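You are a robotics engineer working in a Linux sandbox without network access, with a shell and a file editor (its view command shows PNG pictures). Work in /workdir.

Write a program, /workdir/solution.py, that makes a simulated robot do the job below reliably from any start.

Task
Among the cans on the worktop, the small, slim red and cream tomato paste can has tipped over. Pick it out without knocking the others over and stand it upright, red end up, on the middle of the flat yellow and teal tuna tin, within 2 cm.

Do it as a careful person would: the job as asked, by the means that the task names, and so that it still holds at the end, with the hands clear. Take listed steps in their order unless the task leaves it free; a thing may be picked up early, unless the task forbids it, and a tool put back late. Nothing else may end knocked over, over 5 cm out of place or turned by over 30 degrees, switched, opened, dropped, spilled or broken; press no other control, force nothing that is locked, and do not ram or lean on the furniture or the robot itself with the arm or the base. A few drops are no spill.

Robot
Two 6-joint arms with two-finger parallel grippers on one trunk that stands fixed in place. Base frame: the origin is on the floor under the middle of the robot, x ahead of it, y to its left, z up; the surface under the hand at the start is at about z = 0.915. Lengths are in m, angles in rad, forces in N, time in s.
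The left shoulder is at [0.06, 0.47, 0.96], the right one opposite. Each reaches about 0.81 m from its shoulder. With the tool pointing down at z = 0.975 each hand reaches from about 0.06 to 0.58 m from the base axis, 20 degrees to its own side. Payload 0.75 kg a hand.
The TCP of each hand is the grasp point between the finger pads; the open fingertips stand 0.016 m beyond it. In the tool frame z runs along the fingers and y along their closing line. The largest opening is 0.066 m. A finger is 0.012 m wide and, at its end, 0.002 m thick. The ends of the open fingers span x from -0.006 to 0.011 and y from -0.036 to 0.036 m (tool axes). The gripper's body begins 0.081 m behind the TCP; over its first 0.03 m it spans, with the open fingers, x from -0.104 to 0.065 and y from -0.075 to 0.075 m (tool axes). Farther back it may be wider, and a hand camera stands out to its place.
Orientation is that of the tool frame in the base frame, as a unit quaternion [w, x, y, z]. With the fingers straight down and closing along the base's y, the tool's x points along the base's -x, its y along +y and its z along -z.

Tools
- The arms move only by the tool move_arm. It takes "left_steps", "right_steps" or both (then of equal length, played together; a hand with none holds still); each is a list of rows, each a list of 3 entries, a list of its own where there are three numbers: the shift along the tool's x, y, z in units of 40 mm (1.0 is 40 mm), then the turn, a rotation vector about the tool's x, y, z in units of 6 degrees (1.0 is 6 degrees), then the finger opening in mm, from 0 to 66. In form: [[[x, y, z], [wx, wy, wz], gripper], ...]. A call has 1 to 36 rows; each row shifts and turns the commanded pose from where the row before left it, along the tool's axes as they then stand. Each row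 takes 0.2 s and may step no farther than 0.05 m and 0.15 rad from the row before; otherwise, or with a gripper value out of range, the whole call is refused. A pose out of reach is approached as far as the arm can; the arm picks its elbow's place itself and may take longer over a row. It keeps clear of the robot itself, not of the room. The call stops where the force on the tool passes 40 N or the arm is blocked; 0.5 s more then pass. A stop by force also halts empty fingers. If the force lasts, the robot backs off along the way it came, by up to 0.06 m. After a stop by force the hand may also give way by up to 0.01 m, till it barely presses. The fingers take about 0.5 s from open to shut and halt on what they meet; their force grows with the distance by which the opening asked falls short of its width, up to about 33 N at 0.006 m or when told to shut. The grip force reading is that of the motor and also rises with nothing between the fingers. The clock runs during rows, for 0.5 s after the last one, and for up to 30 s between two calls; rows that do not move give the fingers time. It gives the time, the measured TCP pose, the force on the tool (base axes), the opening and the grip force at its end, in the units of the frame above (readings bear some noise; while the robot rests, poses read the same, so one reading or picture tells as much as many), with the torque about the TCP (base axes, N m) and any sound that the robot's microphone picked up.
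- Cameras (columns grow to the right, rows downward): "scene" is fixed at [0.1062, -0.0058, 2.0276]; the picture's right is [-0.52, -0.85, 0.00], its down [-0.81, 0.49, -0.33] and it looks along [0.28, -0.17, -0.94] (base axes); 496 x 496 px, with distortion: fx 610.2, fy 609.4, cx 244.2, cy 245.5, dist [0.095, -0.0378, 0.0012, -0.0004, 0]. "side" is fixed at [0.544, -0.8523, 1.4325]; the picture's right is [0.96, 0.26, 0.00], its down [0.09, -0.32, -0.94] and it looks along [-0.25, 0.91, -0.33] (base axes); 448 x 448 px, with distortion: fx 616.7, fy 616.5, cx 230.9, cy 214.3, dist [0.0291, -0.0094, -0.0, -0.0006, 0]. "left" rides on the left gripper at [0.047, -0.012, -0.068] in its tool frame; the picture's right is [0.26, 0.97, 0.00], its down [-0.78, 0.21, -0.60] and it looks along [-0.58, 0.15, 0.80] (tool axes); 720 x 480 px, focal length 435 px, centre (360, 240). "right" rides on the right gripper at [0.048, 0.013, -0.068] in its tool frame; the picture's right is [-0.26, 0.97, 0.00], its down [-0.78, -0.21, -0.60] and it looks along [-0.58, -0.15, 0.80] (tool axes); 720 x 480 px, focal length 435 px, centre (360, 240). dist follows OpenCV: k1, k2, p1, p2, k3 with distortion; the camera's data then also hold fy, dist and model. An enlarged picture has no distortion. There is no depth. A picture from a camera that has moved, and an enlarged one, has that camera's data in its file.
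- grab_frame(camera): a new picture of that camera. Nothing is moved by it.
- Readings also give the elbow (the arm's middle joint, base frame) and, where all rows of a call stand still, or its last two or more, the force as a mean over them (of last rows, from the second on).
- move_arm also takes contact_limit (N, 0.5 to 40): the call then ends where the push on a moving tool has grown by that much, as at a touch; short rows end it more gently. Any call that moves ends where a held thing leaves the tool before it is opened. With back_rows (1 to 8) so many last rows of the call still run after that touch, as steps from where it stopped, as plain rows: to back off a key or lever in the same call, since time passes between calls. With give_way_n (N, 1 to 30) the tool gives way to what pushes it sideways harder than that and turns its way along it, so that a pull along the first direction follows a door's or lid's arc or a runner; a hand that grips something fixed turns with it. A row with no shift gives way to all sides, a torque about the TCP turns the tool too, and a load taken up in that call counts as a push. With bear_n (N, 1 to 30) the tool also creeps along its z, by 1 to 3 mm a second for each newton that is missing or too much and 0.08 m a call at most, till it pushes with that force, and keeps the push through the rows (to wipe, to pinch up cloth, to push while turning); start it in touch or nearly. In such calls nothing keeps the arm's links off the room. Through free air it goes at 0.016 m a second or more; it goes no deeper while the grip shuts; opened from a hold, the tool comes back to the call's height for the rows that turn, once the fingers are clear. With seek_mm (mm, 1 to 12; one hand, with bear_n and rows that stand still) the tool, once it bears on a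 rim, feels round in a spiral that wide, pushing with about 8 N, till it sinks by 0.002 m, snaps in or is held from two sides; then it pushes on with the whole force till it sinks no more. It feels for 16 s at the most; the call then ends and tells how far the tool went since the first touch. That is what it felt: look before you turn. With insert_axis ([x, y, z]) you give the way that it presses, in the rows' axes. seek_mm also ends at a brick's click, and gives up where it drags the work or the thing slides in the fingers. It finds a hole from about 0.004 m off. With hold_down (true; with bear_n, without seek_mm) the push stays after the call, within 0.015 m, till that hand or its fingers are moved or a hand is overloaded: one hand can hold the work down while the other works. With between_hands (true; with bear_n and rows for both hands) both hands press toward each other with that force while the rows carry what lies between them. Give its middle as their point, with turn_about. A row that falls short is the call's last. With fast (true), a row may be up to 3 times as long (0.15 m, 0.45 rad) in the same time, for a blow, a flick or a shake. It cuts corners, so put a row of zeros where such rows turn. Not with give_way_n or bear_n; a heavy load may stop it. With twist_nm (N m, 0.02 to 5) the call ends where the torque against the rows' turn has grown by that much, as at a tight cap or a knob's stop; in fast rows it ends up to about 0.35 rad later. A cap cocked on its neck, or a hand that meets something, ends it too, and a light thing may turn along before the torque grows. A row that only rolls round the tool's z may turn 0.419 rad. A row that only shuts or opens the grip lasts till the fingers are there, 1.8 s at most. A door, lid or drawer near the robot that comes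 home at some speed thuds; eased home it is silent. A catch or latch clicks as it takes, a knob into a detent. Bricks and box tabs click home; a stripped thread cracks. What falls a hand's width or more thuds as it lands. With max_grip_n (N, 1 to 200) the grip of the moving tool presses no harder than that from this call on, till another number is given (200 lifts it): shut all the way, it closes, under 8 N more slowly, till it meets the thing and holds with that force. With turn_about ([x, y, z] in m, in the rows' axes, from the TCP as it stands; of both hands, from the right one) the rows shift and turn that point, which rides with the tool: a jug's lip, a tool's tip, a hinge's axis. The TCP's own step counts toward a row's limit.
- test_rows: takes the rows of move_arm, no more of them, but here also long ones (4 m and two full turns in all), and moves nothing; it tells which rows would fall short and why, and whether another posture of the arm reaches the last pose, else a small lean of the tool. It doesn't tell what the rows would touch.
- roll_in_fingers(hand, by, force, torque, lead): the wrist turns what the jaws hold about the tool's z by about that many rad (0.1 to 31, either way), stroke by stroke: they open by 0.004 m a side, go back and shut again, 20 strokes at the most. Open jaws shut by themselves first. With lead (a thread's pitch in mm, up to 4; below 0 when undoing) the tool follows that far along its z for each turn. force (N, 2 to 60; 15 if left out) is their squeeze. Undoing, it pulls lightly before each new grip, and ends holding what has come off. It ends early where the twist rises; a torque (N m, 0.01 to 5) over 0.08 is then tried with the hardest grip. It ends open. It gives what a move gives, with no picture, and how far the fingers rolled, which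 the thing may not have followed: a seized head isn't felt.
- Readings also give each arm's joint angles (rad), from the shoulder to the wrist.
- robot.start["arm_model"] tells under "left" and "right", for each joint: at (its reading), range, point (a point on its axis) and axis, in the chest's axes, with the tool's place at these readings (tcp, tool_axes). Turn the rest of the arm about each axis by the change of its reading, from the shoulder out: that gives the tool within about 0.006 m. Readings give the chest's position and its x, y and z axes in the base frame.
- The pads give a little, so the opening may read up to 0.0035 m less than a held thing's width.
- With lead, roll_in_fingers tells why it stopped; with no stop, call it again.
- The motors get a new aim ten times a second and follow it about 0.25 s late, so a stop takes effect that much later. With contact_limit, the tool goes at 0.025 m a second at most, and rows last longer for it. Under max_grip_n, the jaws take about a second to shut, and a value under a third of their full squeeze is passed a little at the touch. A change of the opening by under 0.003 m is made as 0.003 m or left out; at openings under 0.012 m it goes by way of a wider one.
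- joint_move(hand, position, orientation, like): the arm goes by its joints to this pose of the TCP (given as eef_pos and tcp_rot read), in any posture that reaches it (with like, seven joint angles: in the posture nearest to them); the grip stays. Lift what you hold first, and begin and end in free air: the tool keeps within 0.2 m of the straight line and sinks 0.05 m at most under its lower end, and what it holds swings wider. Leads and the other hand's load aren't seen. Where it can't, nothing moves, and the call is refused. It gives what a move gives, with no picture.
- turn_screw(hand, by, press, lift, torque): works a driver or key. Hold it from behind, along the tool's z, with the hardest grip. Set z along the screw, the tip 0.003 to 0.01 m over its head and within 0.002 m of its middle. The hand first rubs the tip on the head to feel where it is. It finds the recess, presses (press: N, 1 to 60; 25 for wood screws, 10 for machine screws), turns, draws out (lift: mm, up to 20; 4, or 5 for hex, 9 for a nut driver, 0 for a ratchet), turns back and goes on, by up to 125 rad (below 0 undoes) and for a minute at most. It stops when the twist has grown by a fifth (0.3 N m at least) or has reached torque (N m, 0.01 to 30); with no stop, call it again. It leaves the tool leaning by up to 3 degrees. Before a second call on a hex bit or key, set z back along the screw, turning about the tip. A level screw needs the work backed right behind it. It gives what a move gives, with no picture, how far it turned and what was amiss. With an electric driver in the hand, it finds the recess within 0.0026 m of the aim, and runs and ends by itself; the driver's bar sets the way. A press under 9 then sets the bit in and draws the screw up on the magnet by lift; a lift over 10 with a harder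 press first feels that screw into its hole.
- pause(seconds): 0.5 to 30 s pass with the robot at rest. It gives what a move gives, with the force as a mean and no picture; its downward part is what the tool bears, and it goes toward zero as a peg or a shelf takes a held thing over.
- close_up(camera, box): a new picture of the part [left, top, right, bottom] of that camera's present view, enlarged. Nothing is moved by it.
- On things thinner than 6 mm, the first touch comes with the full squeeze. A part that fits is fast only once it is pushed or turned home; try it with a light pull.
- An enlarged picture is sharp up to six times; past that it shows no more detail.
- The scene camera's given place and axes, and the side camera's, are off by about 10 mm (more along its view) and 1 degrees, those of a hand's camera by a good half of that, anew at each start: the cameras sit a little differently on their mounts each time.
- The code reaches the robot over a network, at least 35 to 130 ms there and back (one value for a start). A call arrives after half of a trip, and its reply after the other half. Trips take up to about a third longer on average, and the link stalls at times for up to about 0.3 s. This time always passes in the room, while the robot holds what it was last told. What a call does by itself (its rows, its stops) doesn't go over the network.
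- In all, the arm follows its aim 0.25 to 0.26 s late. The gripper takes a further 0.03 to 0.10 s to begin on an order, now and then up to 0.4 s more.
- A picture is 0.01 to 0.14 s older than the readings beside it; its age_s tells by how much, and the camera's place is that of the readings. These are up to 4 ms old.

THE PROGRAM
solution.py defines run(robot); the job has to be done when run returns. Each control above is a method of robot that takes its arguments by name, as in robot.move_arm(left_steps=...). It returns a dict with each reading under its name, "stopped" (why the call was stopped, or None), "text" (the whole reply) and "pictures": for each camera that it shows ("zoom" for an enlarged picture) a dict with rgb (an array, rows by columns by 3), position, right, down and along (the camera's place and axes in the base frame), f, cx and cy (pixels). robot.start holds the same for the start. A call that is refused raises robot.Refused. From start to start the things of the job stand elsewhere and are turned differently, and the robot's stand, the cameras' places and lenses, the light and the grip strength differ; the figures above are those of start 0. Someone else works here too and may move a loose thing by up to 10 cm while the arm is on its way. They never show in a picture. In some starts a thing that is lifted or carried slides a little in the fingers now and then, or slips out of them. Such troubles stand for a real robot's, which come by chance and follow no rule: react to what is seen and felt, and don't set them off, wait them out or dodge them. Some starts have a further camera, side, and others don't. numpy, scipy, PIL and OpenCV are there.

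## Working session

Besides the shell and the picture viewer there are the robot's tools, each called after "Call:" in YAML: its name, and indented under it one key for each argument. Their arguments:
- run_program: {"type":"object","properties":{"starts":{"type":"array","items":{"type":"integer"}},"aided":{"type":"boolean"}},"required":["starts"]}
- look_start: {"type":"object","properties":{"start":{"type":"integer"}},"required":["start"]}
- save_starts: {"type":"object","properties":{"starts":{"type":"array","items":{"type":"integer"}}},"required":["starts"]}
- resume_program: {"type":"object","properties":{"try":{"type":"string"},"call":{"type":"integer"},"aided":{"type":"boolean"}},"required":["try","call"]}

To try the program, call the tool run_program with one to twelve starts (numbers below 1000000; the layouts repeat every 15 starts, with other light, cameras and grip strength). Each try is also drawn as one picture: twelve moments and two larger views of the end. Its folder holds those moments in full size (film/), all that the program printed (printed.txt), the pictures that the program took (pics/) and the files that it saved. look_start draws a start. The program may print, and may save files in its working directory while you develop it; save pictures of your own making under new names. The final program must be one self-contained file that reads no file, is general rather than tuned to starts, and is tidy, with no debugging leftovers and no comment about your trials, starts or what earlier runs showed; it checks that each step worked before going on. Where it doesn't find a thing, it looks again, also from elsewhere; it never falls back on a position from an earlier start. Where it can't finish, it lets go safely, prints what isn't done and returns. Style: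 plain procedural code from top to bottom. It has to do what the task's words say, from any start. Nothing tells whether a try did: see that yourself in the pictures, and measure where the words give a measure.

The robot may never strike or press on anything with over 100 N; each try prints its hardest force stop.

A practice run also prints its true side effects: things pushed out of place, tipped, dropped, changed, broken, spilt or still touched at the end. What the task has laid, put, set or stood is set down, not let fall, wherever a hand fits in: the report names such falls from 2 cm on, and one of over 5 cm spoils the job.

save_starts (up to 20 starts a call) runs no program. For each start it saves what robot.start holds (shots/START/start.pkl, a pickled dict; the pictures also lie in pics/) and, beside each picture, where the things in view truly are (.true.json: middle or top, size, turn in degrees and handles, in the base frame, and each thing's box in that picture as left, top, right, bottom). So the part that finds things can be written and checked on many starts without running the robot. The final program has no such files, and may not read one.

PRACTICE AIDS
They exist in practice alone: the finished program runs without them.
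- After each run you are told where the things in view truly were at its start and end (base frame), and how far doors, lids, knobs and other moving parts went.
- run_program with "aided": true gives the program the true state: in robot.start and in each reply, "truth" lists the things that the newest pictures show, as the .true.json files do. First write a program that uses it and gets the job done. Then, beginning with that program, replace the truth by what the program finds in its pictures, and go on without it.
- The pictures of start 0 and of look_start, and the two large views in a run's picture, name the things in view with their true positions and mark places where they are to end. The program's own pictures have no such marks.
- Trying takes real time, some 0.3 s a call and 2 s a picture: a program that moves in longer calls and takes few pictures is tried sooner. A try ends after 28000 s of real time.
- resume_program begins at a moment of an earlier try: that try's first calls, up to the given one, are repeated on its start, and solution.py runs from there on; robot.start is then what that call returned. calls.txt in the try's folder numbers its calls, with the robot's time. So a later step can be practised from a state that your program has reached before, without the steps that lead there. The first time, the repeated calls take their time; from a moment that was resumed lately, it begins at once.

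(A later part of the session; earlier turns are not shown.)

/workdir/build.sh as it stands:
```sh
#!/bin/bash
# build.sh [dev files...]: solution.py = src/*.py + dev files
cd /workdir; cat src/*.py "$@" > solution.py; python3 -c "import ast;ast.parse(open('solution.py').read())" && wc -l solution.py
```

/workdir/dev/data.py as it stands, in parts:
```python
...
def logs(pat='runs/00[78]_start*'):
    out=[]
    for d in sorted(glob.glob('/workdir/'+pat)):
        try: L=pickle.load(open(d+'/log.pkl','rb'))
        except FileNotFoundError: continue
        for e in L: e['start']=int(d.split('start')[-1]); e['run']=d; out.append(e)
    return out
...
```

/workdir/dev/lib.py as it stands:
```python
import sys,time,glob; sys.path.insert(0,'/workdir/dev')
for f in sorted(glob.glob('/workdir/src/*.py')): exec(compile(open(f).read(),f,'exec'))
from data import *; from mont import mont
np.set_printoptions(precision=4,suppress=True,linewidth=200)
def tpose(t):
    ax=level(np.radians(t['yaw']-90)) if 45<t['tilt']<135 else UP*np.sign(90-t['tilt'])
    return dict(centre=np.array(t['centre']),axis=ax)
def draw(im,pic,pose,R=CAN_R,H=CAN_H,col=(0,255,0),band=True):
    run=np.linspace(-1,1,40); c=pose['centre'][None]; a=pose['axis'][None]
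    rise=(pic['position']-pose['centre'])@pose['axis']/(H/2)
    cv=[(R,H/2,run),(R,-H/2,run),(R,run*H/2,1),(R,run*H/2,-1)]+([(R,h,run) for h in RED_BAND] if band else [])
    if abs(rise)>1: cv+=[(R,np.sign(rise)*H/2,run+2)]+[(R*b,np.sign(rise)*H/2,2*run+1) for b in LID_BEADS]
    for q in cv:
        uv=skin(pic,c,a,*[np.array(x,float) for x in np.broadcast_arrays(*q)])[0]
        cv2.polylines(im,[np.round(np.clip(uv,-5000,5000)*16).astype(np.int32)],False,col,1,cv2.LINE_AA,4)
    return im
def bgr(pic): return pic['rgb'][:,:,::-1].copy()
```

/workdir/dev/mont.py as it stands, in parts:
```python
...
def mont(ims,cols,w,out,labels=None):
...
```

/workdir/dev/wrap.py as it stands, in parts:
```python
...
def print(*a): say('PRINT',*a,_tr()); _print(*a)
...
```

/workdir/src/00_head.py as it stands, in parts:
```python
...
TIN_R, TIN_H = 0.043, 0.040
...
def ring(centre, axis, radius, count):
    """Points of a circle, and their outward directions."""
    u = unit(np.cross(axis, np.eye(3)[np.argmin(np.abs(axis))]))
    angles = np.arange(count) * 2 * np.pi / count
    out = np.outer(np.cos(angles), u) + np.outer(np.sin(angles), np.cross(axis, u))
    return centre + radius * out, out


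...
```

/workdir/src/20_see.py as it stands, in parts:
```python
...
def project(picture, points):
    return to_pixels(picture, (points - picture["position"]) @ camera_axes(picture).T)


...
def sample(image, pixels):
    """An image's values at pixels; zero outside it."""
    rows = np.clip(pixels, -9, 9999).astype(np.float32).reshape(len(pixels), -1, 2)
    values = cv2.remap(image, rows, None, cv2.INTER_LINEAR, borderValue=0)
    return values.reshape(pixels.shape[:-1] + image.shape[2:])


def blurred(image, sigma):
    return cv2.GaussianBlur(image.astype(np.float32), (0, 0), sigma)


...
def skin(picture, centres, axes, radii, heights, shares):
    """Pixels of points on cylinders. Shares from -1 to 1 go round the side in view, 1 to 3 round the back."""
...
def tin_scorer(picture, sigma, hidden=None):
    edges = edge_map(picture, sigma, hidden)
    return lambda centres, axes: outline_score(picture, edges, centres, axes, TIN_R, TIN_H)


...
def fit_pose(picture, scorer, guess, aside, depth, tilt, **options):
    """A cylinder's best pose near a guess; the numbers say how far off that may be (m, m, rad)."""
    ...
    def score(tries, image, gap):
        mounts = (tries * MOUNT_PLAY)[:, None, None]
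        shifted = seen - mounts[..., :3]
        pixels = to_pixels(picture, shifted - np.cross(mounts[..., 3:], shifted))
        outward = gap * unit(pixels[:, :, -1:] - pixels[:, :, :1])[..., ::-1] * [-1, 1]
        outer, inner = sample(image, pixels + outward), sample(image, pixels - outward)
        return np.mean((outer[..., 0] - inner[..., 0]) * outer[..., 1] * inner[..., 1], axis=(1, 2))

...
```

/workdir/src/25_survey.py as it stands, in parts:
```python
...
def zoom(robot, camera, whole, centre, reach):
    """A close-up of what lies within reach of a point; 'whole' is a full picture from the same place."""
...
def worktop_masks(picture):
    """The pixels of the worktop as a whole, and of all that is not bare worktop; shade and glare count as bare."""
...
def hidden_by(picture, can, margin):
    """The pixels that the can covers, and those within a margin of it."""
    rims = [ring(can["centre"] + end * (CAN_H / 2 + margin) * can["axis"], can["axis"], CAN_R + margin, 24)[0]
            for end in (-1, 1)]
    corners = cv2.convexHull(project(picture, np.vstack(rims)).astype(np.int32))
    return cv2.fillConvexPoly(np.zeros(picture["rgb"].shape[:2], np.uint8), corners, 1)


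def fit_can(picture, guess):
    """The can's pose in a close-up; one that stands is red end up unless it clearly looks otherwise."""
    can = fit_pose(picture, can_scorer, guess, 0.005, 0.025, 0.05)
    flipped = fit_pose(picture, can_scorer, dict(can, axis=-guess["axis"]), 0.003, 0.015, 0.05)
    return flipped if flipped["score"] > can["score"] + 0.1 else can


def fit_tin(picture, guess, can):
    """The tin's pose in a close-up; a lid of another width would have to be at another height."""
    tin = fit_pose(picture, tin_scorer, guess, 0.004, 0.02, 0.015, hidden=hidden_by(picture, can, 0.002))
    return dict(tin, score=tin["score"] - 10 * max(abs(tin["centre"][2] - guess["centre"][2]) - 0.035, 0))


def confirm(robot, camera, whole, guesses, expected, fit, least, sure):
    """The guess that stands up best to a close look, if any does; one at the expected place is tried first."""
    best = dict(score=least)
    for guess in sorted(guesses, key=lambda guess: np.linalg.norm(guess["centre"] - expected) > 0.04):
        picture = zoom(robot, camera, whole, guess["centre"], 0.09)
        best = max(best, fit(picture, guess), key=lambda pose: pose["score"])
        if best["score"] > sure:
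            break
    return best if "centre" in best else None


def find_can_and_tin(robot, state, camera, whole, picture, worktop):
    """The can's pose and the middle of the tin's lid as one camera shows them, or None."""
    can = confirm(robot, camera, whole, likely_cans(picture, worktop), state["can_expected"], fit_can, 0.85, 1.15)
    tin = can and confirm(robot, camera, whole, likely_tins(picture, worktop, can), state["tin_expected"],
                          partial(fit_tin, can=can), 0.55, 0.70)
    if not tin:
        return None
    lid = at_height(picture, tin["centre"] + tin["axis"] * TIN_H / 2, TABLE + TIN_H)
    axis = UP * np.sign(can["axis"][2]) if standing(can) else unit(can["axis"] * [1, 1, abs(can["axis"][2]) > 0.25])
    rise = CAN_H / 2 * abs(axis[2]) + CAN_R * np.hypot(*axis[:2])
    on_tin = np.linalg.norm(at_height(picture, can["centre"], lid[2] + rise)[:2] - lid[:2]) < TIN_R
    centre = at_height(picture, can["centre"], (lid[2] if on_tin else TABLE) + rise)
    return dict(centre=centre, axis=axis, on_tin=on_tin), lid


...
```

```bash
cd /workdir && python3 - <<'EOF'
import re
p='src/25_survey.py'; s=open(p).read()
old=s[s.index('def fit_can(picture, guess):'):s.index('def find_can_and_tin')]
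new='''def fit_can(picture, guess):
    """The can's pose in a close-up; one that stands is red end up unless it clearly looks otherwise."""
    can = fit_pose(picture, can_scorer, guess, 0.005, 0.025, 0.05)
    flipped = fit_pose(picture, can_scorer, dict(can, axis=-guess["axis"]), 0.003, 0.015, 0.05)
    return flipped if flipped["score"] > can["score"] + 0.1 else can


def fit_tin(picture, guess, can):
    """The tin's pose in a close-up. Teal low on its side, with the bare lid taken as grey, adds to the score."""
    tin = fit_pose(picture, tin_scorer, guess, 0.004, 0.02, 0.015, hidden=hidden_by(picture, can, 0.002))
    image, centre, axis = blurred(picture["rgb"], 0.7), tin["centre"], tin["axis"]
    heights, shares = np.repeat(np.linspace(-0.4, -0.12, 4) * TIN_H, 15), np.tile(np.linspace(-0.7, 0.7, 15), 4)
    side = sample(image, skin(picture, centre[None], axis[None], TIN_R, heights, shares))[0]
    lid = sample(image, project(picture, ring(centre + axis * TIN_H / 2, axis, 0.85 * TIN_R, 40)[0]))
    r, g, b = np.transpose(side / (np.median(lid, axis=0) + 1))
    return dict(tin, score=tin["score"] + min(np.mean((b > 1.2 * r) & (b > g)), 0.2))


def confirm(robot, camera, whole, guesses, expected, fit, least, sure):
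    """The guess that stands up best to a close look, if any does; one at the expected place is tried first."""
    best = dict(score=least)
    for guess in sorted(guesses, key=lambda guess: np.linalg.norm(guess["centre"] - expected) > 0.04):
        pose = fit(zoom(robot, camera, whole, guess["centre"], 0.09), guess)
        sunk = guess["centre"][2] - pose["centre"][2]    # a smaller look-alike fits only below the worktop
        best = max(best, dict(pose, score=pose["score"] - 6 * max(sunk - 0.02, 0)), key=lambda pose: pose["score"])
        if best["score"] > sure:
            break
    return best if "centre" in best else None


'''
s=s.replace(old,new).replace('fit_can, 0.85, 1.15)','fit_can, 0.9, 1.25)').replace('0.55, 0.70)','0.6, 0.85)')
open(p,'w').write(s)
EOF
cat > dev/v4.py <<'EOF'
exec(open('/workdir/dev/lib.py').read())
E=logs('runs/010_start*'); can=None
for e in E:
    for f in e['fits']:
        if f['kind']=='can' and f['pose']['score']>1.3: can=f['pose']
        if f['kind']=='tin' and (f['pose']['score']>0.45):
            p=fit_tin(e['pic'],f['guess'],can); raw=tin_scorer(e['pic'],1.2,hidden_by(e['pic'],can,0.002))(p['centre'][None],p['axis'][None])[0]
            true=np.linalg.norm(p['centre'][:2]-e['truth']['tuna can']['centre'][:2])<0.04
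            print(e['start'],true,'raw %.2f with teal %.2f final %.2f'%(raw,p['score'],p['score']-6*max(0.935-p['centre'][2]-0.02,0)))
EOF
python3 dev/v4.py; cat dev/t_fit.py
```

```text
12 False raw 0.85 with teal 0.85 final 0.72
12 True raw 0.76 with teal 0.96 final 0.96
12 False raw 0.52 with teal 0.52 final 0.49
15 True raw 0.77 with teal 0.97 final 0.97
15 False raw 0.88 with teal 0.96 final 0.73
19 False raw 0.72 with teal 0.92 final 0.70
19 True raw 0.76 with teal 0.96 final 0.96
19 False raw 0.51 with teal 0.51 final 0.41
19 False raw 0.45 with teal 0.45 final 0.40
22 True raw 0.77 with teal 0.97 final 0.97
22 False raw 0.74 with teal 0.74 final 0.49
24 True raw 0.77 with teal 0.97 final 0.97
24 False raw 0.72 with teal 0.74 final 0.54
26 True raw 0.82 with teal 1.02 final 1.02
26 False raw 0.75 with teal 0.75 final 0.57
27 False raw 0.57 with teal 0.57 final 0.57
27 False raw 0.72 with teal 0.92 final 0.68
27 True raw 0.76 with teal 0.96 final 0.96
27 False raw 0.45 with teal 0.57 final 0.57
29 False raw 0.70 with teal 0.87 final 0.66
29 True raw 0.73 with teal 0.93 final 0.93
29 False raw 0.58 with teal 0.58 final 0.43
exec(open('/workdir/dev/lib.py').read())
L=logs(); ims=[];lab=[]
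kind=sys.argv[1]
for e in L:
    if e['tag'][1:]!=kind: continue
    t0=time.time(); pic=e['pic']
    if kind=='zcan': g=tpose(e['truth']['tomato paste can']); f=fit_pose(pic,can_scorer,g,0.018,0.02,0.05); im=draw(bgr(pic),pic,f)
    if kind=='ztin': g=tpose(e['truth']['tuna can']); f=fit_pose(pic,tin_scorer,g,0.018,0.02,0.02); im=draw(bgr(pic),pic,f,TIN_R,TIN_H,band=False)
    print(e['start'],e['tag'],'%.2f'%f['score'],f['centre']-g['centre'],at_height(pic,f['centre'],g['centre'][2])-g['centre'],f['axis'],'%.1fs'%(time.time()-t0))
    u,v=project(pic,f['centre']).clip(150,345).astype(int); ims.append(im[v-150:v+150,u-150:u+150]); lab.append(f"{e['start']} {e['tag']} {f['score']:.2f}")
mont(ims,8,250,'pics/m.png',lab)
```

```bash
cd /workdir && python3 - <<'EOF'
p='src/25_survey.py'; s=open(p).read()
s=s.replace('''    """The guess that stands up best to a close look, if any does; one at the expected place is tried first."""
    best = dict(score=least)
    for guess in sorted(guesses, key=lambda guess: np.linalg.norm(guess["centre"] - expected) > 0.04):
''','''    """The guess that stands up best to a close look, if any does; one at the expected place is trusted sooner."""
    best, elsewhere = dict(score=least), lambda guess: np.linalg.norm((guess["centre"] - expected)[:2]) > 0.04
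    for guess in sorted(guesses, key=elsewhere):
''').replace('''        if best["score"] > sure:
''','''        if best["score"] > sure + 0.25 * elsewhere(guess):
''').replace('fit_can, 0.9, 1.25)','fit_can, 0.9, 1.15)').replace('0.6, 0.85)','0.6, 0.8)').replace('(b > g))','(b > 1.04 * g))')
open(p,'w').write(s)
EOF
python3 dev/v4.py; ./build.sh dev/wrap.py
```

```text
12 False raw 0.85 with teal 0.85 final 0.72
12 True raw 0.76 with teal 0.96 final 0.96
12 False raw 0.52 with teal 0.52 final 0.49
15 True raw 0.77 with teal 0.95 final 0.95
15 False raw 0.88 with teal 0.88 final 0.65
19 False raw 0.72 with teal 0.92 final 0.70
19 True raw 0.76 with teal 0.96 final 0.96
19 False raw 0.51 with teal 0.51 final 0.41
19 False raw 0.45 with teal 0.45 final 0.40
22 True raw 0.77 with teal 0.97 final 0.97
22 False raw 0.74 with teal 0.74 final 0.49
24 True raw 0.77 with teal 0.97 final 0.97
24 False raw 0.72 with teal 0.72 final 0.53
26 True raw 0.82 with teal 1.02 final 1.02
26 False raw 0.75 with teal 0.75 final 0.57
27 False raw 0.57 with teal 0.57 final 0.57
27 False raw 0.72 with teal 0.74 final 0.49
27 True raw 0.76 with teal 0.88 final 0.88
27 False raw 0.45 with teal 0.57 final 0.57
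29 False raw 0.70 with teal 0.70 final 0.49
29 True raw 0.73 with teal 0.93 final 0.93
29 False raw 0.58 with teal 0.58 final 0.43
1034 solution.py
```

Call:
run_program:
  starts: [1,2]
  aided: true

```text
start 1: the program ran to its end; ended at 93 s after 76 calls; force stops 0; side effects: none; picture: runs/011_start1/film.png
truly, at the start (base frame, m): tomato paste can middle [0.43, 0.106, 0.942], turned -90.0 degrees; tuna can middle [0.341, -0.18, 0.935], turned -73.0 degrees; buckle middle [0.375, 0.555, 0.92], turned -60.0 degrees; cherry fizz can middle [0.38, 0.25, 0.976], turned -90.0 degrees; steel key middle [0.378, 0.632, 0.916], turned to -0.0 degrees (shut -70.0, open 70.0); brass key middle [0.342, 0.654, 0.916], turned to -0.0 degrees (shut -70.0, open 70.0); phone middle [0.5, 0.42, 0.92], turned -12.0 degrees; house keys middle [0.37, 0.66, 0.916], turned -100.0 degrees; mild coffee pod middle [0.538, -0.464, 0.939], turned -102.0 degrees; decaf coffee pod middle [0.536, -0.52, 0.939], turned -96.0 degrees; dark coffee pod middle [0.539, -0.408, 0.939], turned -73.0 degrees; coffee pod tray middle [0.54, -0.47, 0.926], turned -90.0 degrees; gum pack flap middle [0.361, 0.747, 0.939], turned to -0.0 degrees (shut 0.0, open 150.0); blue mug middle [0.539, -0.663, 0.961], turned 110.0 degrees; iced tea can middle [0.54, 0.24, 0.976], turned -90.0 degrees; white mug middle [0.551, -0.286, 0.961], turned -120.0 degrees
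truly, at the end (base frame, m): tomato paste can middle [0.345, -0.178, 0.997], turned 66.0 degrees; tuna can middle [0.341, -0.18, 0.935], turned -73.0 degrees; cherry fizz can middle [0.38, 0.25, 0.976], turned -90.0 degrees; phone middle [0.5, 0.42, 0.92], turned -12.0 degrees; mild coffee pod middle [0.538, -0.464, 0.939], turned -102.0 degrees; decaf coffee pod middle [0.536, -0.52, 0.939], turned -96.0 degrees; dark coffee pod middle [0.539, -0.408, 0.939], turned -73.0 degrees; coffee pod tray middle [0.54, -0.47, 0.926], turned -90.0 degrees; gum pack flap middle [0.361, 0.747, 0.939], turned to -0.0 degrees (shut 0.0, open 150.0); blue mug middle [0.539, -0.663, 0.961], turned 110.0 degrees; white mug middle [0.551, -0.286, 0.961], turned -120.0 degrees; iced tea can middle [0.54, 0.24, 0.976], turned -90.0 degrees; gum pack middle [0.361, 0.765, 0.932], turned -98.0 degrees; coffee maker lid middle [0.679, -0.39, 1.141], turned to -0.0 degrees (shut 0.0, open 85.0); color swatch case middle [0.628, 0.415, 0.918], turned -98.0 degrees; lanyard middle [0.521, 0.726, 0.92]
truly, parts that move: steel key turns from -70 (shut) to 70 (open) degrees: -0 at the start, -0 to -0 on the way, -0 at the end; brass key turns from -70 (shut) to 70 (open) degrees: -0 at the start, -0 to -0 on the way, -0 at the end; gum pack flap turns from 0 (shut) to 150 (open) degrees: -0 at the start, -0 to -0 on the way, -0 at the end; coffee maker lid turns from 0 (shut) to 85 (open) degrees: -0 at the start, -0 to -0 on the way, -0 at the end
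Done: the can stands on the tin, red end up, 5 mm off its middle.

start 2: the program ran to its end; ended at 471 s after 377 calls; force stops 2, the hardest at 40 N; side effects: none; picture: runs/011_start2/film.png
truly, at the start (base frame, m): tomato paste can middle [0.43, 0.056, 0.942], turned -90.0 degrees; tuna can middle [0.317, -0.191, 0.935], turned 46.0 degrees; buckle middle [0.375, 0.505, 0.92], turned -60.0 degrees; steel key middle [0.378, 0.582, 0.916], turned to -0.0 degrees (shut -70.0, open 70.0); brass key middle [0.342, 0.604, 0.916], turned to -0.0 degrees (shut -70.0, open 70.0); house keys middle [0.37, 0.61, 0.916], turned -100.0 degrees; coffee maker brew button middle [0.609, -0.484, 1.111], slid to -0.0 (shut 0.0, open 0.002); gum pack flap middle [0.361, 0.697, 0.939], turned to -0.0 degrees (shut 0.0, open 150.0); dark coffee pod middle [0.539, -0.458, 0.939], turned -73.0 degrees; mild coffee pod middle [0.538, -0.514, 0.939], turned -102.0 degrees; phone middle [0.5, 0.37, 0.92], turned -12.0 degrees; cherry fizz can middle [0.38, 0.2, 0.976], turned -90.0 degrees; decaf coffee pod middle [0.536, -0.57, 0.939], turned -96.0 degrees; coffee pod tray middle [0.54, -0.52, 0.926], turned -90.0 degrees; gum pack middle [0.361, 0.715, 0.932], turned -98.0 degrees; white mug middle [0.551, -0.336, 0.961], turned -120.0 degrees
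truly, at the end (base frame, m): tomato paste can middle [0.391, -0.14, 0.957], turned 55.0 degrees; tuna can middle [0.317, -0.191, 0.935], turned 46.0 degrees; ginger soda can middle [0.51, -0.19, 0.976], turned -90.0 degrees; lime seltzer can middle [0.55, -0.06, 0.976], turned -90.0 degrees; bar top drawer middle [0.385, -0.09, 0.749], slid to 0.0 (shut 0.0, open 0.21); coconut milk can middle [0.52, 0.06, 0.97], turned -90.0 degrees; white mug middle [0.551, -0.336, 0.961], turned -120.0 degrees; teaspoon middle [0.639, -0.197, 0.918], turned -65.0 degrees; coffee maker brew button middle [0.609, -0.484, 1.111], slid to -0.0 (shut 0.0, open 0.002); dark coffee pod middle [0.539, -0.458, 0.939], turned -73.0 degrees; mild coffee pod middle [0.538, -0.514, 0.939], turned -102.0 degrees; decaf coffee pod middle [0.536, -0.57, 0.939], turned -96.0 degrees; cherry fizz can middle [0.38, 0.2, 0.976], turned -90.0 degrees; coffee pod tray middle [0.54, -0.52, 0.926], turned -90.0 degrees; iced tea can middle [0.54, 0.19, 0.976], turned -90.0 degrees; coffee maker lid middle [0.679, -0.44, 1.141], turned to -0.0 degrees (shut 0.0, open 85.0)
truly, parts that move: steel key turns from -70 (shut) to 70 (open) degrees: -0 at the start, -0 to -0 on the way, -0 at the end; brass key turns from -70 (shut) to 70 (open) degrees: -0 at the start, -0 to -0 on the way, -0 at the end; coffee maker brew button slides from 0 (shut) to 2 (open) mm: -0 at the start, -0 to -0 on the way, -0 at the end; gum pack flap turns from 0 (shut) to 150 (open) degrees: -0 at the start, -0 to -0 on the way, -0 at the end; bar top drawer slides from 0 (shut) to 210 (open) mm: 0 at the start, 0 to 0 on the way, 0 at the end; coffee maker lid turns from 0 (shut) to 85 (open) degrees: -0 at the start,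 -0 to -0 on the way, -0 at the end
Starting over: the right arm was stopped: stopped in row 2 (right hand): the force on the tool passed its limit at 40 N (the readings are from after the stop); the commanded pose is now the measured one.
Starting over: something on the worktop has been moved.
Starting over: something on the worktop has been moved.
Starting over: a pose is out of the left arm's reach.
Starting over: a pose is out of the left arm's reach.
Starting over: a pose is out of the left arm's reach.
Starting over: a pose is out of the left arm's reach.
Starting over: something on the worktop has been moved.
Starting over: a pose is out of the left arm's reach.
Starting over: something on the worktop has been moved.
Starting over: the left arm does not get to its aim.
Starting over: the left arm was stopped: stopped in row 1 (left hand): the force on the tool passed its limit at 40 N (the readings are from after the stop); the commanded pose is now the measured one.
Not done: the can does not stand red end up on the middle of the tin.
```

```bash
cd /workdir && cat runs/011_start1/out.txt; grep -v " tin \| can 0" runs/011_start2/out.txt | cut -c1-200; grep SURVEY runs/011_start2/out.txt
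```

```text
   0.0 #1 can 1.51 1.19 [0.4259 0.1249 0.9436] [-1.   -0.02  0.02] d [-2  1  2]
   0.0 #2 tin 1.00 0.78 [ 0.3456 -0.1633  0.9248] [0.01 0.   1.  ] d [  6  -3 -10]
   0.0 #3 tin 0.40 0.76 [ 0.7508 -0.1072  0.9609] [-0.  0.  1.] d [-17   5  26]
   0.0 #4 tin 0.36 0.59 [ 0.5653 -0.2531  0.9339] [ 0.01 -0.    1.  ] d [-3 -1 -1]
   0.0 #5 tin 0.74 0.52 [0.5645 0.1353 0.8734] [0.01 0.01 1.  ] d [ 28  -1 -62]
   0.0 #6 tin 0.31 0.47 [ 0.3093 -0.1288  0.9937] [0.03 0.   1.  ] d [-3  7 59]
   0.0 #7 tin 0.57 0.47 [ 0.5568 -0.4001  0.8902] [0.01 0.   1.  ] d [ 17 -16 -45]
   0.0 SURVEY [0.4263 0.1249 0.942 ] [-1.   -0.02  0.  ] tin [ 0.3439 -0.1609  0.955 ] off inf TRUE [0.43, 0.106, 0.942] tilt 90 tin [0.341, -0.18, 0.935]
   0.0 MOVE left lean 32 from v0 to -21 goal [ 0.4    -0.025   0.9575] lift [-0.0212 -0.0005  0.0545] 0.1s
  10.6 #9 near 0.75 1.48 [0.4382 0.109  0.9394] [-1.   -0.03 -0.06] d [ 12 -16  -3]
  14.4 #10 near 0.76 1.48 [0.4347 0.1027 0.9429] [-1.   -0.01 -0.06] d [-3 -6  4]
  17.1 #11 near 0.68 1.48 [0.4341 0.1021 0.9438] [-1.   -0.01 -0.07] d [-1 -1  1]
  20.7 #12 near 0.71 1.87 [0.4326 0.1046 0.9389] [-1.   -0.02 -0.05] d [-2  1 -3]
  20.7 held [ 5. -0.  3.] 33 w 0.0517
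  23.6 #14 near 0.70 1.86 [0.4105 0.102  0.9895] [-1.   -0.02 -0.04] d [0 1 0]
  23.6 held [ 5. -0.  3.] 33 w 0.0517
  31.1 #15 near 0.70 1.73 [ 0.4045 -0.0493  0.9905] [0.01 0.01 1.  ] d [-3 -1 -1]
  31.1 held [ 7. -0.  1.] 32 w 0.0508
  39.8 lower True [  1.8  -0.7 -22.4]
  50.4 #17 can 1.36 0.79 [ 0.4076 -0.0203  0.9592] [-0.02  0.    1.  ] d [0 0 2]
  50.4 #18 tin 1.01 0.78 [ 0.3456 -0.1632  0.9248] [0.01 0.   1.  ] d [  6  -3 -10]
  50.4 SURVEY [ 0.4081 -0.0205  0.9575] [0. 0. 1.] tin [ 0.3438 -0.1609  0.955 ] off inf TRUE [0.409, -0.039, 0.957] tilt 0 tin [0.341, -0.18, 0.935]
  50.4 MOVE right lean 45 from 17 to 17 goal [ 0.3438 -0.1609  0.9975] lift [-0.027  -0.0084  0.068 ] 0.1s
  57.4 #20 near 0.94 1.59 [ 0.4098 -0.0407  0.9553] [-0.04  0.02  1.  ] d [  2 -20  -2]
  60.6 #21 near 1.07 1.77 [ 0.4118 -0.0404  0.9539] [0.01 0.02 1.  ] d [ 2  0 -1]
  62.7 #22 near 1.13 1.76 [ 0.4116 -0.0403  0.9549] [-0.01  0.02  1.  ] d [0 0 1]
  66.5 #23 near 1.21 1.96 [ 0.4115 -0.0405  0.9552] [-0.    0.02  1.  ] d [-2 -1  1]
  66.5 held [ 9. -0.  2.] 44 w 0.052
  69.7 #25 near 1.21 1.93 [ 0.3813 -0.0512  1.0146] [-0.    0.02  1.  ] d [ 0 -1  0]
  69.7 held [ 9. -0.  1.] 45 w 0.052
  73.2 #27 near 0.79 1.44 [ 0.3558 -0.1784  0.9952] [ 0.02 -0.02  1.  ] d [  8   2 -35]
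  73.2 held [29. -0. 32.] 43 w 0.053
  83.3 lower True [  1.1   2.4 -22.1]
  90.5 #29 can 1.21 0.71 [ 0.3479 -0.1603  0.9922] [-0.02 -0.01  1.  ] d [-8  8 35]
  90.5 #30 tin 1.00 0.73 [ 0.348  -0.1674  0.9053] [-0.01 -0.01  1.  ] d [  4  -3 -30]
  90.5 SURVEY [ 0.3469 -0.159   0.9975] [0. 0. 1.] tin [ 0.3422 -0.1609  0.955 ] off 0.004994368661961155 TRUE [0.345, -0.178, 0.997] tilt 0 tin [0.341, -0.18, 0.935]
  90.5 PRINT Done: the can stands on the tin, red end up, 5 mm off its middle. TRUE [0.345, -0.178, 0.997] tilt 0 tin [0.341, -0.18, 0.935]
   0.0 #1 can 1.48 1.13 [0.4358 0.0768 0.9561] [-1.   -0.02  0.  ] d [-8 -3 14]
   0.0 MOVE left lean 32 from v0 to -22 goal [ 0.4    -0.05    0.9575] lift [-0.0212 -0.0003  0.0545] 0.1s
  10.8 #9 near 0.86 1.71 [0.4308 0.0521 0.9401] [-1.   -0.03 -0.02] d [-12 -26  -2]
  14.8 #10 near 0.69 1.49 [0.4303 0.0536 0.9411] [-1.   -0.03 -0.01] d [-1  2  1]
  17.8 #11 near 0.58 1.47 [0.4302 0.0537 0.9414] [-1.   -0.03 -0.01] d [0 0 0]
  21.4 #12 near 0.63 1.66 [0.4306 0.0523 0.9434] [-1.   -0.03 -0.03] d [0 0 4]
  21.4 held [11. -0. -2.] 31 w 0.0508
  24.8 #14 near 0.66 1.52 [0.4097 0.0532 0.9715] [-0.99 -0.02 -0.15] d [  2   0 -21]
  24.8 held [ 2.  0. 17.] 23 w 0.0528
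  32.3 #15 near 0.43 1.35 [ 0.3949 -0.08    0.9966] [-0.21  0.    0.98] d [ 6 -7  7]
  32.3 held [-9. -0. 22.] 34 w 0.0528
  37.8 lower True [ 1.  -0.2 -3. ]
  47.8 #17 can 1.56 1.06 [ 0.3729 -0.0394  0.9753] [-0.04 -0.01  1.  ] d [-7  1 18]
  47.8 MOVE right lean 45 from 18 to 18 goal [ 0.3288 -0.1715  0.9975] lift [-0.0269 -0.0089  0.068 ] 0.1s
  54.9 #20 near 1.02 1.62 [ 0.3723 -0.0455  0.9704] [-0.09 -0.05  0.99] d [-9 -6 13]
  59.2 STOP stopped in row 2 (right hand): the force on the tool passed its limit at 40 N (the readings are from after the stop); the commanded pose is now the measured one
  63.6 #22 can 1.54 0.94 [ 0.368  -0.087   0.9713] [-0.04 -0.01  1.  ] d [-4  1 14]
  63.6 MOVE left lean 45 from -61 to -61 goal [ 0.3288 -0.1716  0.9975] lift [-0.0139  0.0246  0.068 ] 0.1s
  71.3 #25 near 0.63 1.15 [ 0.3632 -0.1101  0.9605] [0.   0.04 1.  ] d [-11 -22   3]
  75.2 #26 near 0.62 1.21 [ 0.3626 -0.1105  0.9608] [0.01 0.06 1.  ] d [-1  0  0]
  77.1 #27 near 0.58 1.10 [ 0.3623 -0.1105  0.96  ] [0.03 0.03 1.  ] d [ 0  0 -1]
  82.0 #28 near 0.61 1.26 [ 0.3608 -0.1112  0.9602] [0.04 0.02 1.  ] d [0 1 0]
  82.0 held [9. 0. 3.] 44 w 0.0528
  84.8 #30 near 0.62 1.29 [ 0.3479 -0.0847  1.0155] [0.04 0.   1.  ] d [0 0 0]
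  84.8 held [9. 0. 3.] 45 w 0.0528
  95.0 lower True [  1.   -1.7 -17.4]
 103.7 #32 can 1.55 0.98 [ 0.3688 -0.0882  0.9756] [-0.05 -0.01  1.  ] d [-7  0 18]
 103.7 MOVE left lean 45 from -60 to -60 goal [ 0.3289 -0.1715  0.9975] lift [-0.014   0.0246  0.068 ] 0.0s
 110.6 #35 near 0.78 1.17 [ 0.3642 -0.1111  0.9615] [0.01 0.06 1.  ] d [-13 -22   4]
 116.1 #36 near 0.60 1.18 [ 0.365  -0.1122  0.9609] [0.02 0.05 1.  ] d [ 1 -1 -1]
 119.9 #37 near 0.58 1.16 [ 0.3651 -0.1119  0.9603] [0.03 0.03 1.  ] d [ 0  0 -1]
 124.9 #38 near 0.63 1.29 [ 0.3655 -0.1105  0.9602] [0.03 0.02 1.  ] d [-1  2  0]
 124.9 held [10.  0.  2.] 44 w 0.0528
 127.7 #40 near 0.63 1.28 [ 0.3498 -0.0844  1.0139] [0.04 0.01 1.  ] d [0 0 0]
 127.7 held [10.  0.  2.] 45 w 0.0528
 137.9 lower True [  2.4  -1.8 -22. ]
 146.6 #42 can 1.56 1.02 [ 0.373  -0.0907  0.9752] [-0.04 -0.01  1.  ] d [-7  1 18]
 146.6 MOVE left lean 45 from -60 to -60 goal [ 0.3288 -0.1716  0.9975] lift [-0.014   0.0246  0.068 ] 0.1s
 154.2 #45 near 0.78 1.17 [ 0.3686 -0.1135  0.9616] [0.01 0.07 1.  ] d [-13 -22   4]
 157.6 #46 near 0.59 1.20 [ 0.3692 -0.1145  0.9605] [0.02 0.05 1.  ] d [ 1 -1 -1]
 159.6 #47 near 0.60 1.13 [ 0.3691 -0.1143  0.9603] [0.03 0.03 1.  ] d [0 0 0]
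 164.9 #48 near 0.62 1.29 [ 0.3695 -0.1129  0.9603] [0.04 0.02 1.  ] d [0 1 1]
 164.9 held [8. 0. 2.] 44 w 0.0528
 167.5 #50 near 0.64 1.32 [ 0.3541 -0.0889  1.0171] [0.04 0.   1.  ] d [0 1 0]
 167.5 held [9. 0. 2.] 44 w 0.0528
 169.3 #51 near 0.64 1.32 [ 0.3537 -0.0875  1.0291] [0.03 0.02 1.  ] d [1 0 0]
 169.3 held [8. 0. 2.] 45 w 0.0528
 180.4 lower True [  1.4   0.  -17.9]
 189.7 #53 can 1.55 1.00 [ 0.3766 -0.0907  0.9743] [-0.04 -0.    1.  ] d [-7  1 17]
 189.7 MOVE left lean 45 from -60 to -60 goal [ 0.3288 -0.1716  0.9975] lift [-0.0141  0.0245  0.068 ] 0.0s
 196.8 #56 near 0.78 1.19 [ 0.3717 -0.113   0.9617] [0.   0.06 1.  ] d [-13 -22   4]
 200.1 #57 near 0.61 1.21 [ 0.3724 -0.1149  0.9604] [0.02 0.04 1.  ] d [ 1 -2 -1]
 202.0 #58 near 0.59 1.13 [ 0.372  -0.1145  0.9603] [0.03 0.03 1.  ] d [0 0 0]
 205.6 #59 near 0.61 1.24 [ 0.3718 -0.1137  0.9601] [0.04 0.02 1.  ] d [-1  1 -1]
 205.6 held [9. 0. 3.] 44 w 0.0528
 208.3 #61 near 0.63 1.24 [ 0.3573 -0.0887  1.0156] [0.03 0.02 1.  ] d [0 0 0]
 208.3 held [10.  0.  3.] 46 w 0.0528
 210.1 #62 near 0.63 1.29 [ 0.3554 -0.0899  1.026 ] [0.03 0.03 1.  ] d [0 0 1]
 210.1 held [9. 0. 3.] 45 w 0.0528
 219.9 lower True [  0.4  -2.2 -20.1]
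 229.0 #64 can 1.56 0.98 [ 0.3789 -0.0937  0.9739] [-0.05 -0.    1.  ] d [-5  2 16]
 229.0 MOVE left lean 45 from -60 to -60 goal [ 0.3288 -0.1715  0.9975] lift [-0.0142  0.0245  0.068 ] 0.0s
 236.1 #67 near 0.79 1.19 [ 0.3738 -0.1162  0.9619] [0.   0.06 1.  ] d [-13 -22   4]
 240.3 #68 near 0.59 1.19 [ 0.3744 -0.1177  0.961 ] [0.01 0.06 1.  ] d [ 1 -2 -1]
 242.2 #69 near 0.58 1.14 [ 0.374  -0.1178  0.9607] [0.02 0.05 1.  ] d [0 0 0]
 245.8 #70 near 0.62 1.32 [ 0.3747 -0.1167  0.9598] [0.04 0.01 1.  ] d [-1  1  1]
 245.8 held [8. 0. 2.] 43 w 0.0528
 248.9 #72 near 0.63 1.32 [ 0.3582 -0.0926  1.0183] [0.04 0.01 1.  ] d [0 1 0]
 248.9 held [9. 0. 2.] 44 w 0.0528
 250.8 #73 near 0.63 1.32 [ 0.3592 -0.0925  1.0276] [0.03 0.03 1.  ] d [0 0 0]
 250.8 held [8. 0. 2.] 44 w 0.0528
 261.4 lower True [ -0.1  -1.8 -21.6]
 270.8 #75 can 1.54 0.95 [ 0.3785 -0.0969  0.9773] [-0.04 -0.    1.  ] d [-9  3 20]
 270.8 MOVE left lean 45 from -60 to -60 goal [ 0.3289 -0.1715  0.9975] lift [-0.0141  0.0245  0.068 ] 0.0s
 277.8 #78 near 0.72 1.18 [ 0.3748 -0.1196  0.9616] [0.01 0.06 1.  ] d [-13 -22   4]
 281.9 #79 near 0.60 1.20 [ 0.3754 -0.1206  0.9607] [0.02 0.05 1.  ] d [ 1 -1 -1]
 283.9 #80 near 0.63 1.13 [ 0.3753 -0.1211  0.9602] [0.03 0.04 1.  ] d [0 0 0]
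 287.7 #81 near 0.63 1.30 [ 0.3754 -0.1197  0.9602] [0.03 0.02 1.  ] d [-1  2  0]
 287.7 held [9. 0. 2.] 44 w 0.0526
 290.6 #83 near 0.65 1.33 [ 0.3597 -0.0945  1.015 ] [0.04 0.   1.  ] d [0 1 0]
 290.6 held [10.  0.  2.] 44 w 0.0526
 292.6 #84 near 0.64 1.33 [ 0.3579 -0.0943  1.0253] [0.04 0.01 1.  ] d [0 0 0]
 292.6 held [10.  0.  2.] 44 w 0.0526
 303.3 lower True [  0.4  -3.5 -21.2]
 312.6 #86 can 1.54 1.02 [ 0.3812 -0.1027  0.9741] [-0.04 -0.    1.  ] d [-7  1 17]
 312.6 MOVE left lean 45 from -60 to -60 goal [ 0.3289 -0.1715  0.9975] lift [-0.0141  0.0245  0.068 ] 0.0s
 319.4 #89 near 0.75 1.21 [ 0.3763 -0.1253  0.9618] [0.01 0.06 1.  ] d [-13 -22   4]
 323.6 #90 near 0.59 1.15 [ 0.3769 -0.1264  0.9609] [0.01 0.06 1.  ] d [ 1 -1 -1]
 325.5 #91 near 0.60 1.12 [ 0.3763 -0.1268  0.9605] [0.02 0.05 1.  ] d [-1  0  0]
 328.9 #92 near 0.63 1.30 [ 0.3772 -0.1252  0.9602] [0.04 0.01 1.  ] d [0 2 0]
 328.9 held [9. 0. 2.] 43 w 0.0526
 331.6 #94 near 0.64 1.34 [ 0.3601 -0.1     1.0157] [0.05 0.   1.  ] d [0 1 0]
 331.6 held [10.  0.  2.] 43 w 0.0526
 342.1 lower True [  1.   -1.  -21.6]
 351.0 #96 can 1.53 0.98 [ 0.3865 -0.1053  0.9685] [-0.04 -0.    1.  ] d [-6 -1 11]
 351.0 MOVE left lean 45 from -60 to -60 goal [ 0.3289 -0.1716  0.9975] lift [-0.0141  0.0245  0.068 ] 0.0s
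 358.0 #99 near 0.67 1.19 [ 0.3798 -0.127   0.9617] [-0.    0.05  1.  ] d [-12 -21   4]
 361.9 #100 near 0.60 1.17 [ 0.3797 -0.1284  0.9607] [0.02 0.05 1.  ] d [ 0 -1 -1]
 363.8 #101 near 0.61 1.10 [ 0.3796 -0.1292  0.9606] [0.03 0.04 1.  ] d [ 0 -1  0]
 367.2 #102 near 0.63 1.29 [ 0.3791 -0.128   0.9601] [0.04 0.01 1.  ] d [0 2 0]
 367.2 held [9. 0. 2.] 44 w 0.0524
 369.9 #104 near 0.64 1.32 [ 0.3655 -0.1017  1.0156] [0.05 0.01 1.  ] d [0 0 0]
 369.9 held [9. 0. 2.] 44 w 0.0524
 371.7 #105 near 0.63 1.31 [ 0.3635 -0.104   1.0288] [0.04 0.01 1.  ] d [0 0 0]
 371.7 held [9. 0. 1.] 44 w 0.0524
 381.7 lower True [  2.6  -0.6 -20.7]
 390.7 #107 can 1.49 1.01 [ 0.3918 -0.1091  0.9658] [-0.04  0.    1.  ] d [-4 -1  8]
 390.7 MOVE left lean 45 from -60 to -60 goal [ 0.3288 -0.1715  0.9975] lift [-0.0142  0.0245  0.068 ] 0.0s
 397.4 #110 near 0.78 1.22 [ 0.3833 -0.1303  0.9621] [0.01 0.06 1.  ] d [-12 -21   5]
 401.4 #111 near 0.60 1.18 [ 0.3839 -0.1317  0.9606] [0.01 0.05 1.  ] d [ 1 -1 -1]
 403.2 #112 near 0.60 1.13 [ 0.3842 -0.1316  0.96  ] [0.03 0.02 1.  ] d [ 0  0 -1]
 406.7 #113 near 0.64 1.30 [ 0.384  -0.1302  0.9602] [0.04 0.02 1.  ] d [-1  3  1]
 406.7 held [10.  0.  1.] 44 w 0.0519
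 409.5 #115 near 0.64 1.32 [ 0.3702 -0.1043  1.0139] [0.04 0.01 1.  ] d [0 0 0]
 409.5 held [10.  0.  1.] 45 w 0.0519
 419.8 lower True [  1.2   0.1 -14.8]
 428.8 #117 can 1.48 0.97 [ 0.39   -0.108   0.9755] [-0.05 -0.    1.  ] d [-6  0 18]
 428.8 MOVE left lean 45 from -60 to -60 goal [ 0.3288 -0.1715  0.9975] lift [-0.0143  0.0244  0.068 ] 0.0s
 435.6 #120 near 0.77 1.23 [ 0.3853 -0.1301  0.9618] [0.01 0.06 1.  ] d [-13 -21   4]
 440.6 #121 near 0.60 1.14 [ 0.3863 -0.1315  0.9609] [0.01 0.06 1.  ] d [ 1 -1 -1]
 443.5 #122 near 0.61 1.11 [ 0.386  -0.1315  0.9607] [0.01 0.05 1.  ] d [0 0 0]
 446.8 #123 near 0.64 1.31 [ 0.3847 -0.1305  0.9602] [0.04 0.01 1.  ] d [0 2 0]
 446.8 held [9. 0. 2.] 42 w 0.0524
 450.1 #125 near 0.59 1.06 [ 0.3754 -0.1159  0.9664] [0.03 0.02 1.  ] d [  4 -10 -49]
 450.1 #126 near 0.59 1.06 [ 0.3753 -0.1158  0.9666] [0.03 0.02 1.  ] d [  4 -10 -49]
 450.1 held [9. 0. 2.] 42 w 0.0528
 470.2 lower False [  0.4  -0.4 -64.3]
 471.0 STOP stopped in row 1 (left hand): the force on the tool passed its limit at 40 N (the readings are from after the stop); the commanded pose is now the measured one
   0.0 SURVEY [0.443  0.0784 0.942 ] [-1.   -0.02  0.  ] tin [ 0.3287 -0.1716  0.955 ] off inf TRUE [0.43, 0.056, 0.942] tilt 90 tin [0.317, -0.191, 0.935]
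  47.8 SURVEY [ 0.381  -0.0394  0.9575] [0. 0. 1.] tin [ 0.3288 -0.1715  0.955 ] off inf TRUE [0.369, -0.06, 0.957] tilt 0 tin [0.317, -0.191, 0.935]
  63.6 SURVEY [ 0.3742 -0.0876  0.9575] [0. 0. 1.] tin [ 0.3288 -0.1716  0.955 ] off inf TRUE [0.362, -0.108, 0.957] tilt 0 tin [0.317, -0.191, 0.935]
 103.7 SURVEY [ 0.377  -0.089   0.9575] [0. 0. 1.] tin [ 0.3289 -0.1715  0.955 ] off inf TRUE [0.365, -0.109, 0.957] tilt 0 tin [0.317, -0.191, 0.935]
 146.6 SURVEY [ 0.3811 -0.0915  0.9575] [0. 0. 1.] tin [ 0.3288 -0.1716  0.955 ] off inf TRUE [0.369, -0.112, 0.957] tilt 0 tin [0.317, -0.191, 0.935]
 189.7 SURVEY [ 0.3843 -0.0915  0.9575] [0. 0. 1.] tin [ 0.3288 -0.1716  0.955 ] off inf TRUE [0.372, -0.112, 0.957] tilt 0 tin [0.317, -0.191, 0.935]
 229.0 SURVEY [ 0.3865 -0.0946  0.9575] [0. 0. 1.] tin [ 0.3288 -0.1715  0.955 ] off inf TRUE [0.374, -0.115, 0.957] tilt 0 tin [0.317, -0.191, 0.935]
 270.8 SURVEY [ 0.3877 -0.098   0.9575] [0. 0. 1.] tin [ 0.3289 -0.1715  0.955 ] off inf TRUE [0.375, -0.118, 0.957] tilt 0 tin [0.317, -0.191, 0.935]
 312.6 SURVEY [ 0.3889 -0.1037  0.9575] [0. 0. 1.] tin [ 0.3289 -0.1715  0.955 ] off inf TRUE [0.376, -0.124, 0.957] tilt 0 tin [0.317, -0.191, 0.935]
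 351.0 SURVEY [ 0.3916 -0.106   0.9575] [0. 0. 1.] tin [ 0.3289 -0.1716  0.955 ] off inf TRUE [0.379, -0.126, 0.957] tilt 0 tin [0.317, -0.191, 0.935]
 390.7 SURVEY [ 0.3957 -0.1097  0.9575] [0. 0. 1.] tin [ 0.3288 -0.1715  0.955 ] off inf TRUE [0.384, -0.129, 0.957] tilt 0 tin [0.317, -0.191, 0.935]
 428.8 SURVEY [ 0.3985 -0.1092  0.9575] [0. 0. 1.] tin [ 0.3288 -0.1715  0.955 ] off inf TRUE [0.386, -0.129, 0.957] tilt 0 tin [0.317, -0.191, 0.935]
```

View /workdir/runs/011_start2/film.png

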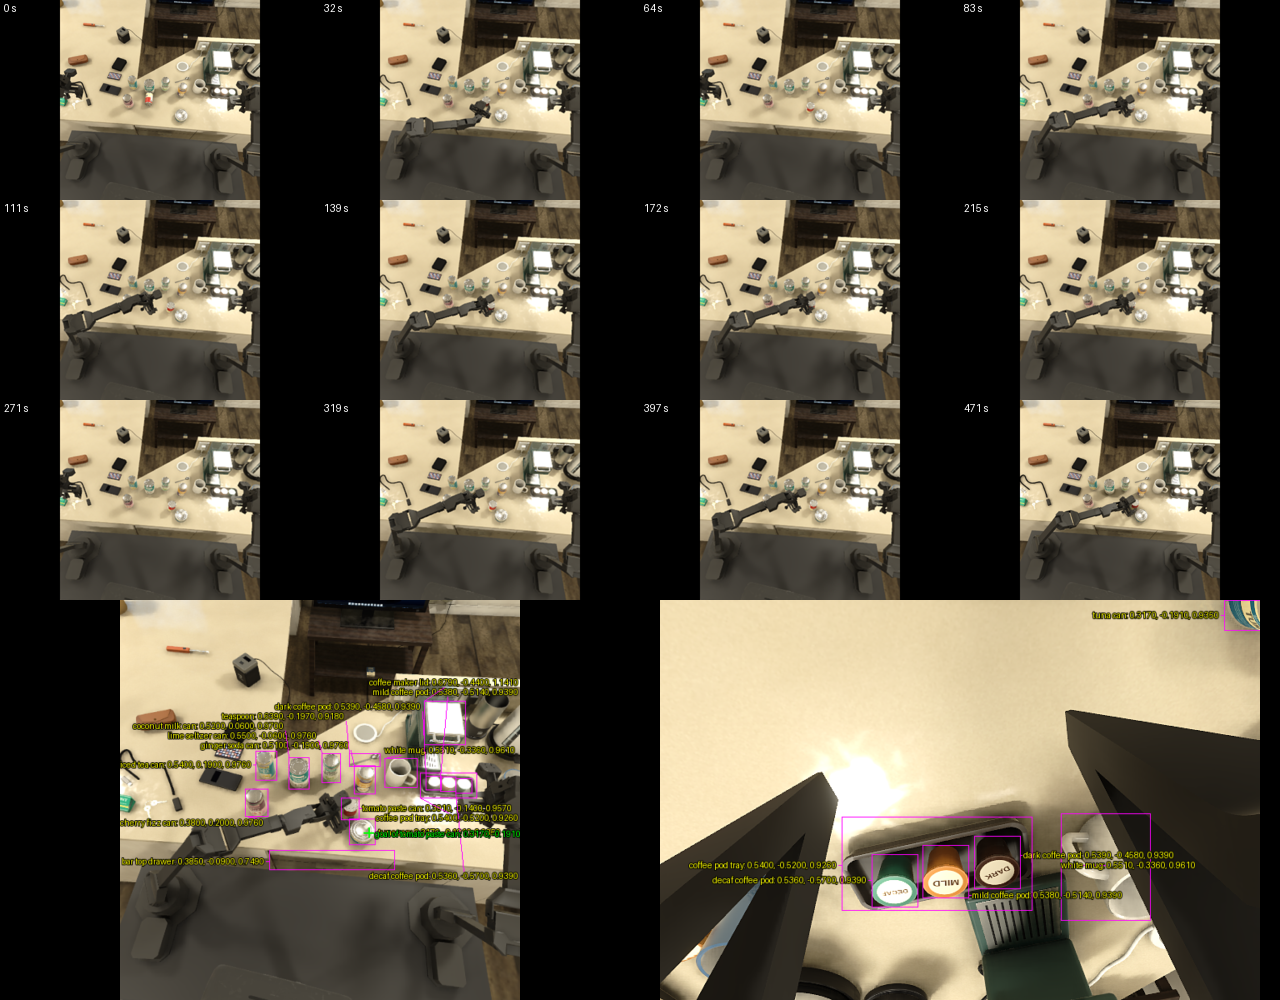

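```bash
cd /workdir && ls runs/011_start2 runs/011_start2/film | head -40; sed -n 40,62p runs/011_start2/calls.txt | cut -c1-250; tail -32 runs/011_start2/calls.txt | cut -c1-200
cat > dev/show.py <<'EOF'
exec(open('/workdir/dev/lib.py').read())
import pickle
d=sys.argv[1]; L=pickle.load(open(f'/workdir/runs/{d}/log.pkl','rb')); ims=[];lab=[]
for i in map(int,sys.argv[2].split(',')):
    e=L[i]; im=bgr(e['pic'])
    for f in e['fits']:
        cam=dict(f['cam'])
        if f['kind']=='tin': draw(im,cam,f['pose'],TIN_R,TIN_H,band=False)
        else: draw(im,cam,f['pose'])
    if len(sys.argv)>3 and e['tag']=='scene' and not e['fits']:
        top,th=worktop_masks(e['pic'])
        for m,c in((top,(255,0,0)),(th,(0,255,0))): cv2.drawContours(im,cv2.findContours(m,cv2.RETR_LIST,cv2.CHAIN_APPROX_NONE)[0],-1,c,1)
    if im.shape[0]!=im.shape[1]: im=cv2.copyMakeBorder(im,0,im.shape[1]-im.shape[0],0,0,cv2.BORDER_CONSTANT)
    ims.append(im); lab.append(f"#{i} {e['t']:.1f}")
mont(ims,min(4,len(ims)),490,'pics/m.png',lab)
EOF
python3 dev/show.py 011_start2 19,20,21,24,29,39,124,125 m
```

```text
runs/011_start2:
calls.txt
film
film.png
log.pkl
out.txt
pics
printed.txt
solution.py

runs/011_start2/film:
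00_0s.png
01_32s.png
02_64s.png
03_83s.png
04_111s.png
05_139s.png
06_172s.png
07_215s.png
08_271s.png
09_319s.png
10_397s.png
11_471s.png
40 55.0 s grab_frame
41 57.9 s move_arm
42 59.2 s move_arm
43 63.6 s move_arm
44 63.6 s close_up
45 65.0 s close_up
46 66.5 s close_up
47 71.3 s move_arm
48 71.4 s close_up
49 71.5 s grab_frame
50 74.4 s move_arm
51 75.2 s move_arm
52 75.2 s grab_frame
53 77.1 s move_arm
54 77.2 s grab_frame
55 79.4 s move_arm
56 80.2 s move_arm
57 82.0 s move_arm
58 82.1 s grab_frame
59 83.0 s close_up
60 84.8 s move_arm
61 84.9 s grab_frame
62 87.4 s move_arm
346 442.7 s move_arm
347 443.5 s move_arm
348 443.5 s grab_frame
349 445.5 s move_arm
350 446.8 s move_arm
351 446.9 s grab_frame
352 447.7 s close_up
353 450.1 s move_arm
354 450.1 s grab_frame
355 451.0 s grab_frame
356 453.6 s move_arm
357 454.9 s move_arm
358 456.1 s move_arm
359 456.9 s move_arm
360 457.6 s move_arm
361 458.6 s move_arm
362 459.3 s move_arm
363 460.1 s move_arm
364 460.9 s move_arm
365 461.6 s move_arm
366 462.4 s move_arm
367 463.1 s move_arm
368 463.9 s move_arm
369 464.7 s move_arm
370 465.4 s move_arm
371 466.2 s move_arm
372 466.9 s move_arm
373 467.7 s move_arm
374 468.5 s move_arm
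375 469.2 s move_arm
376 470.2 s move_arm
377 471.0 s move_arm
```

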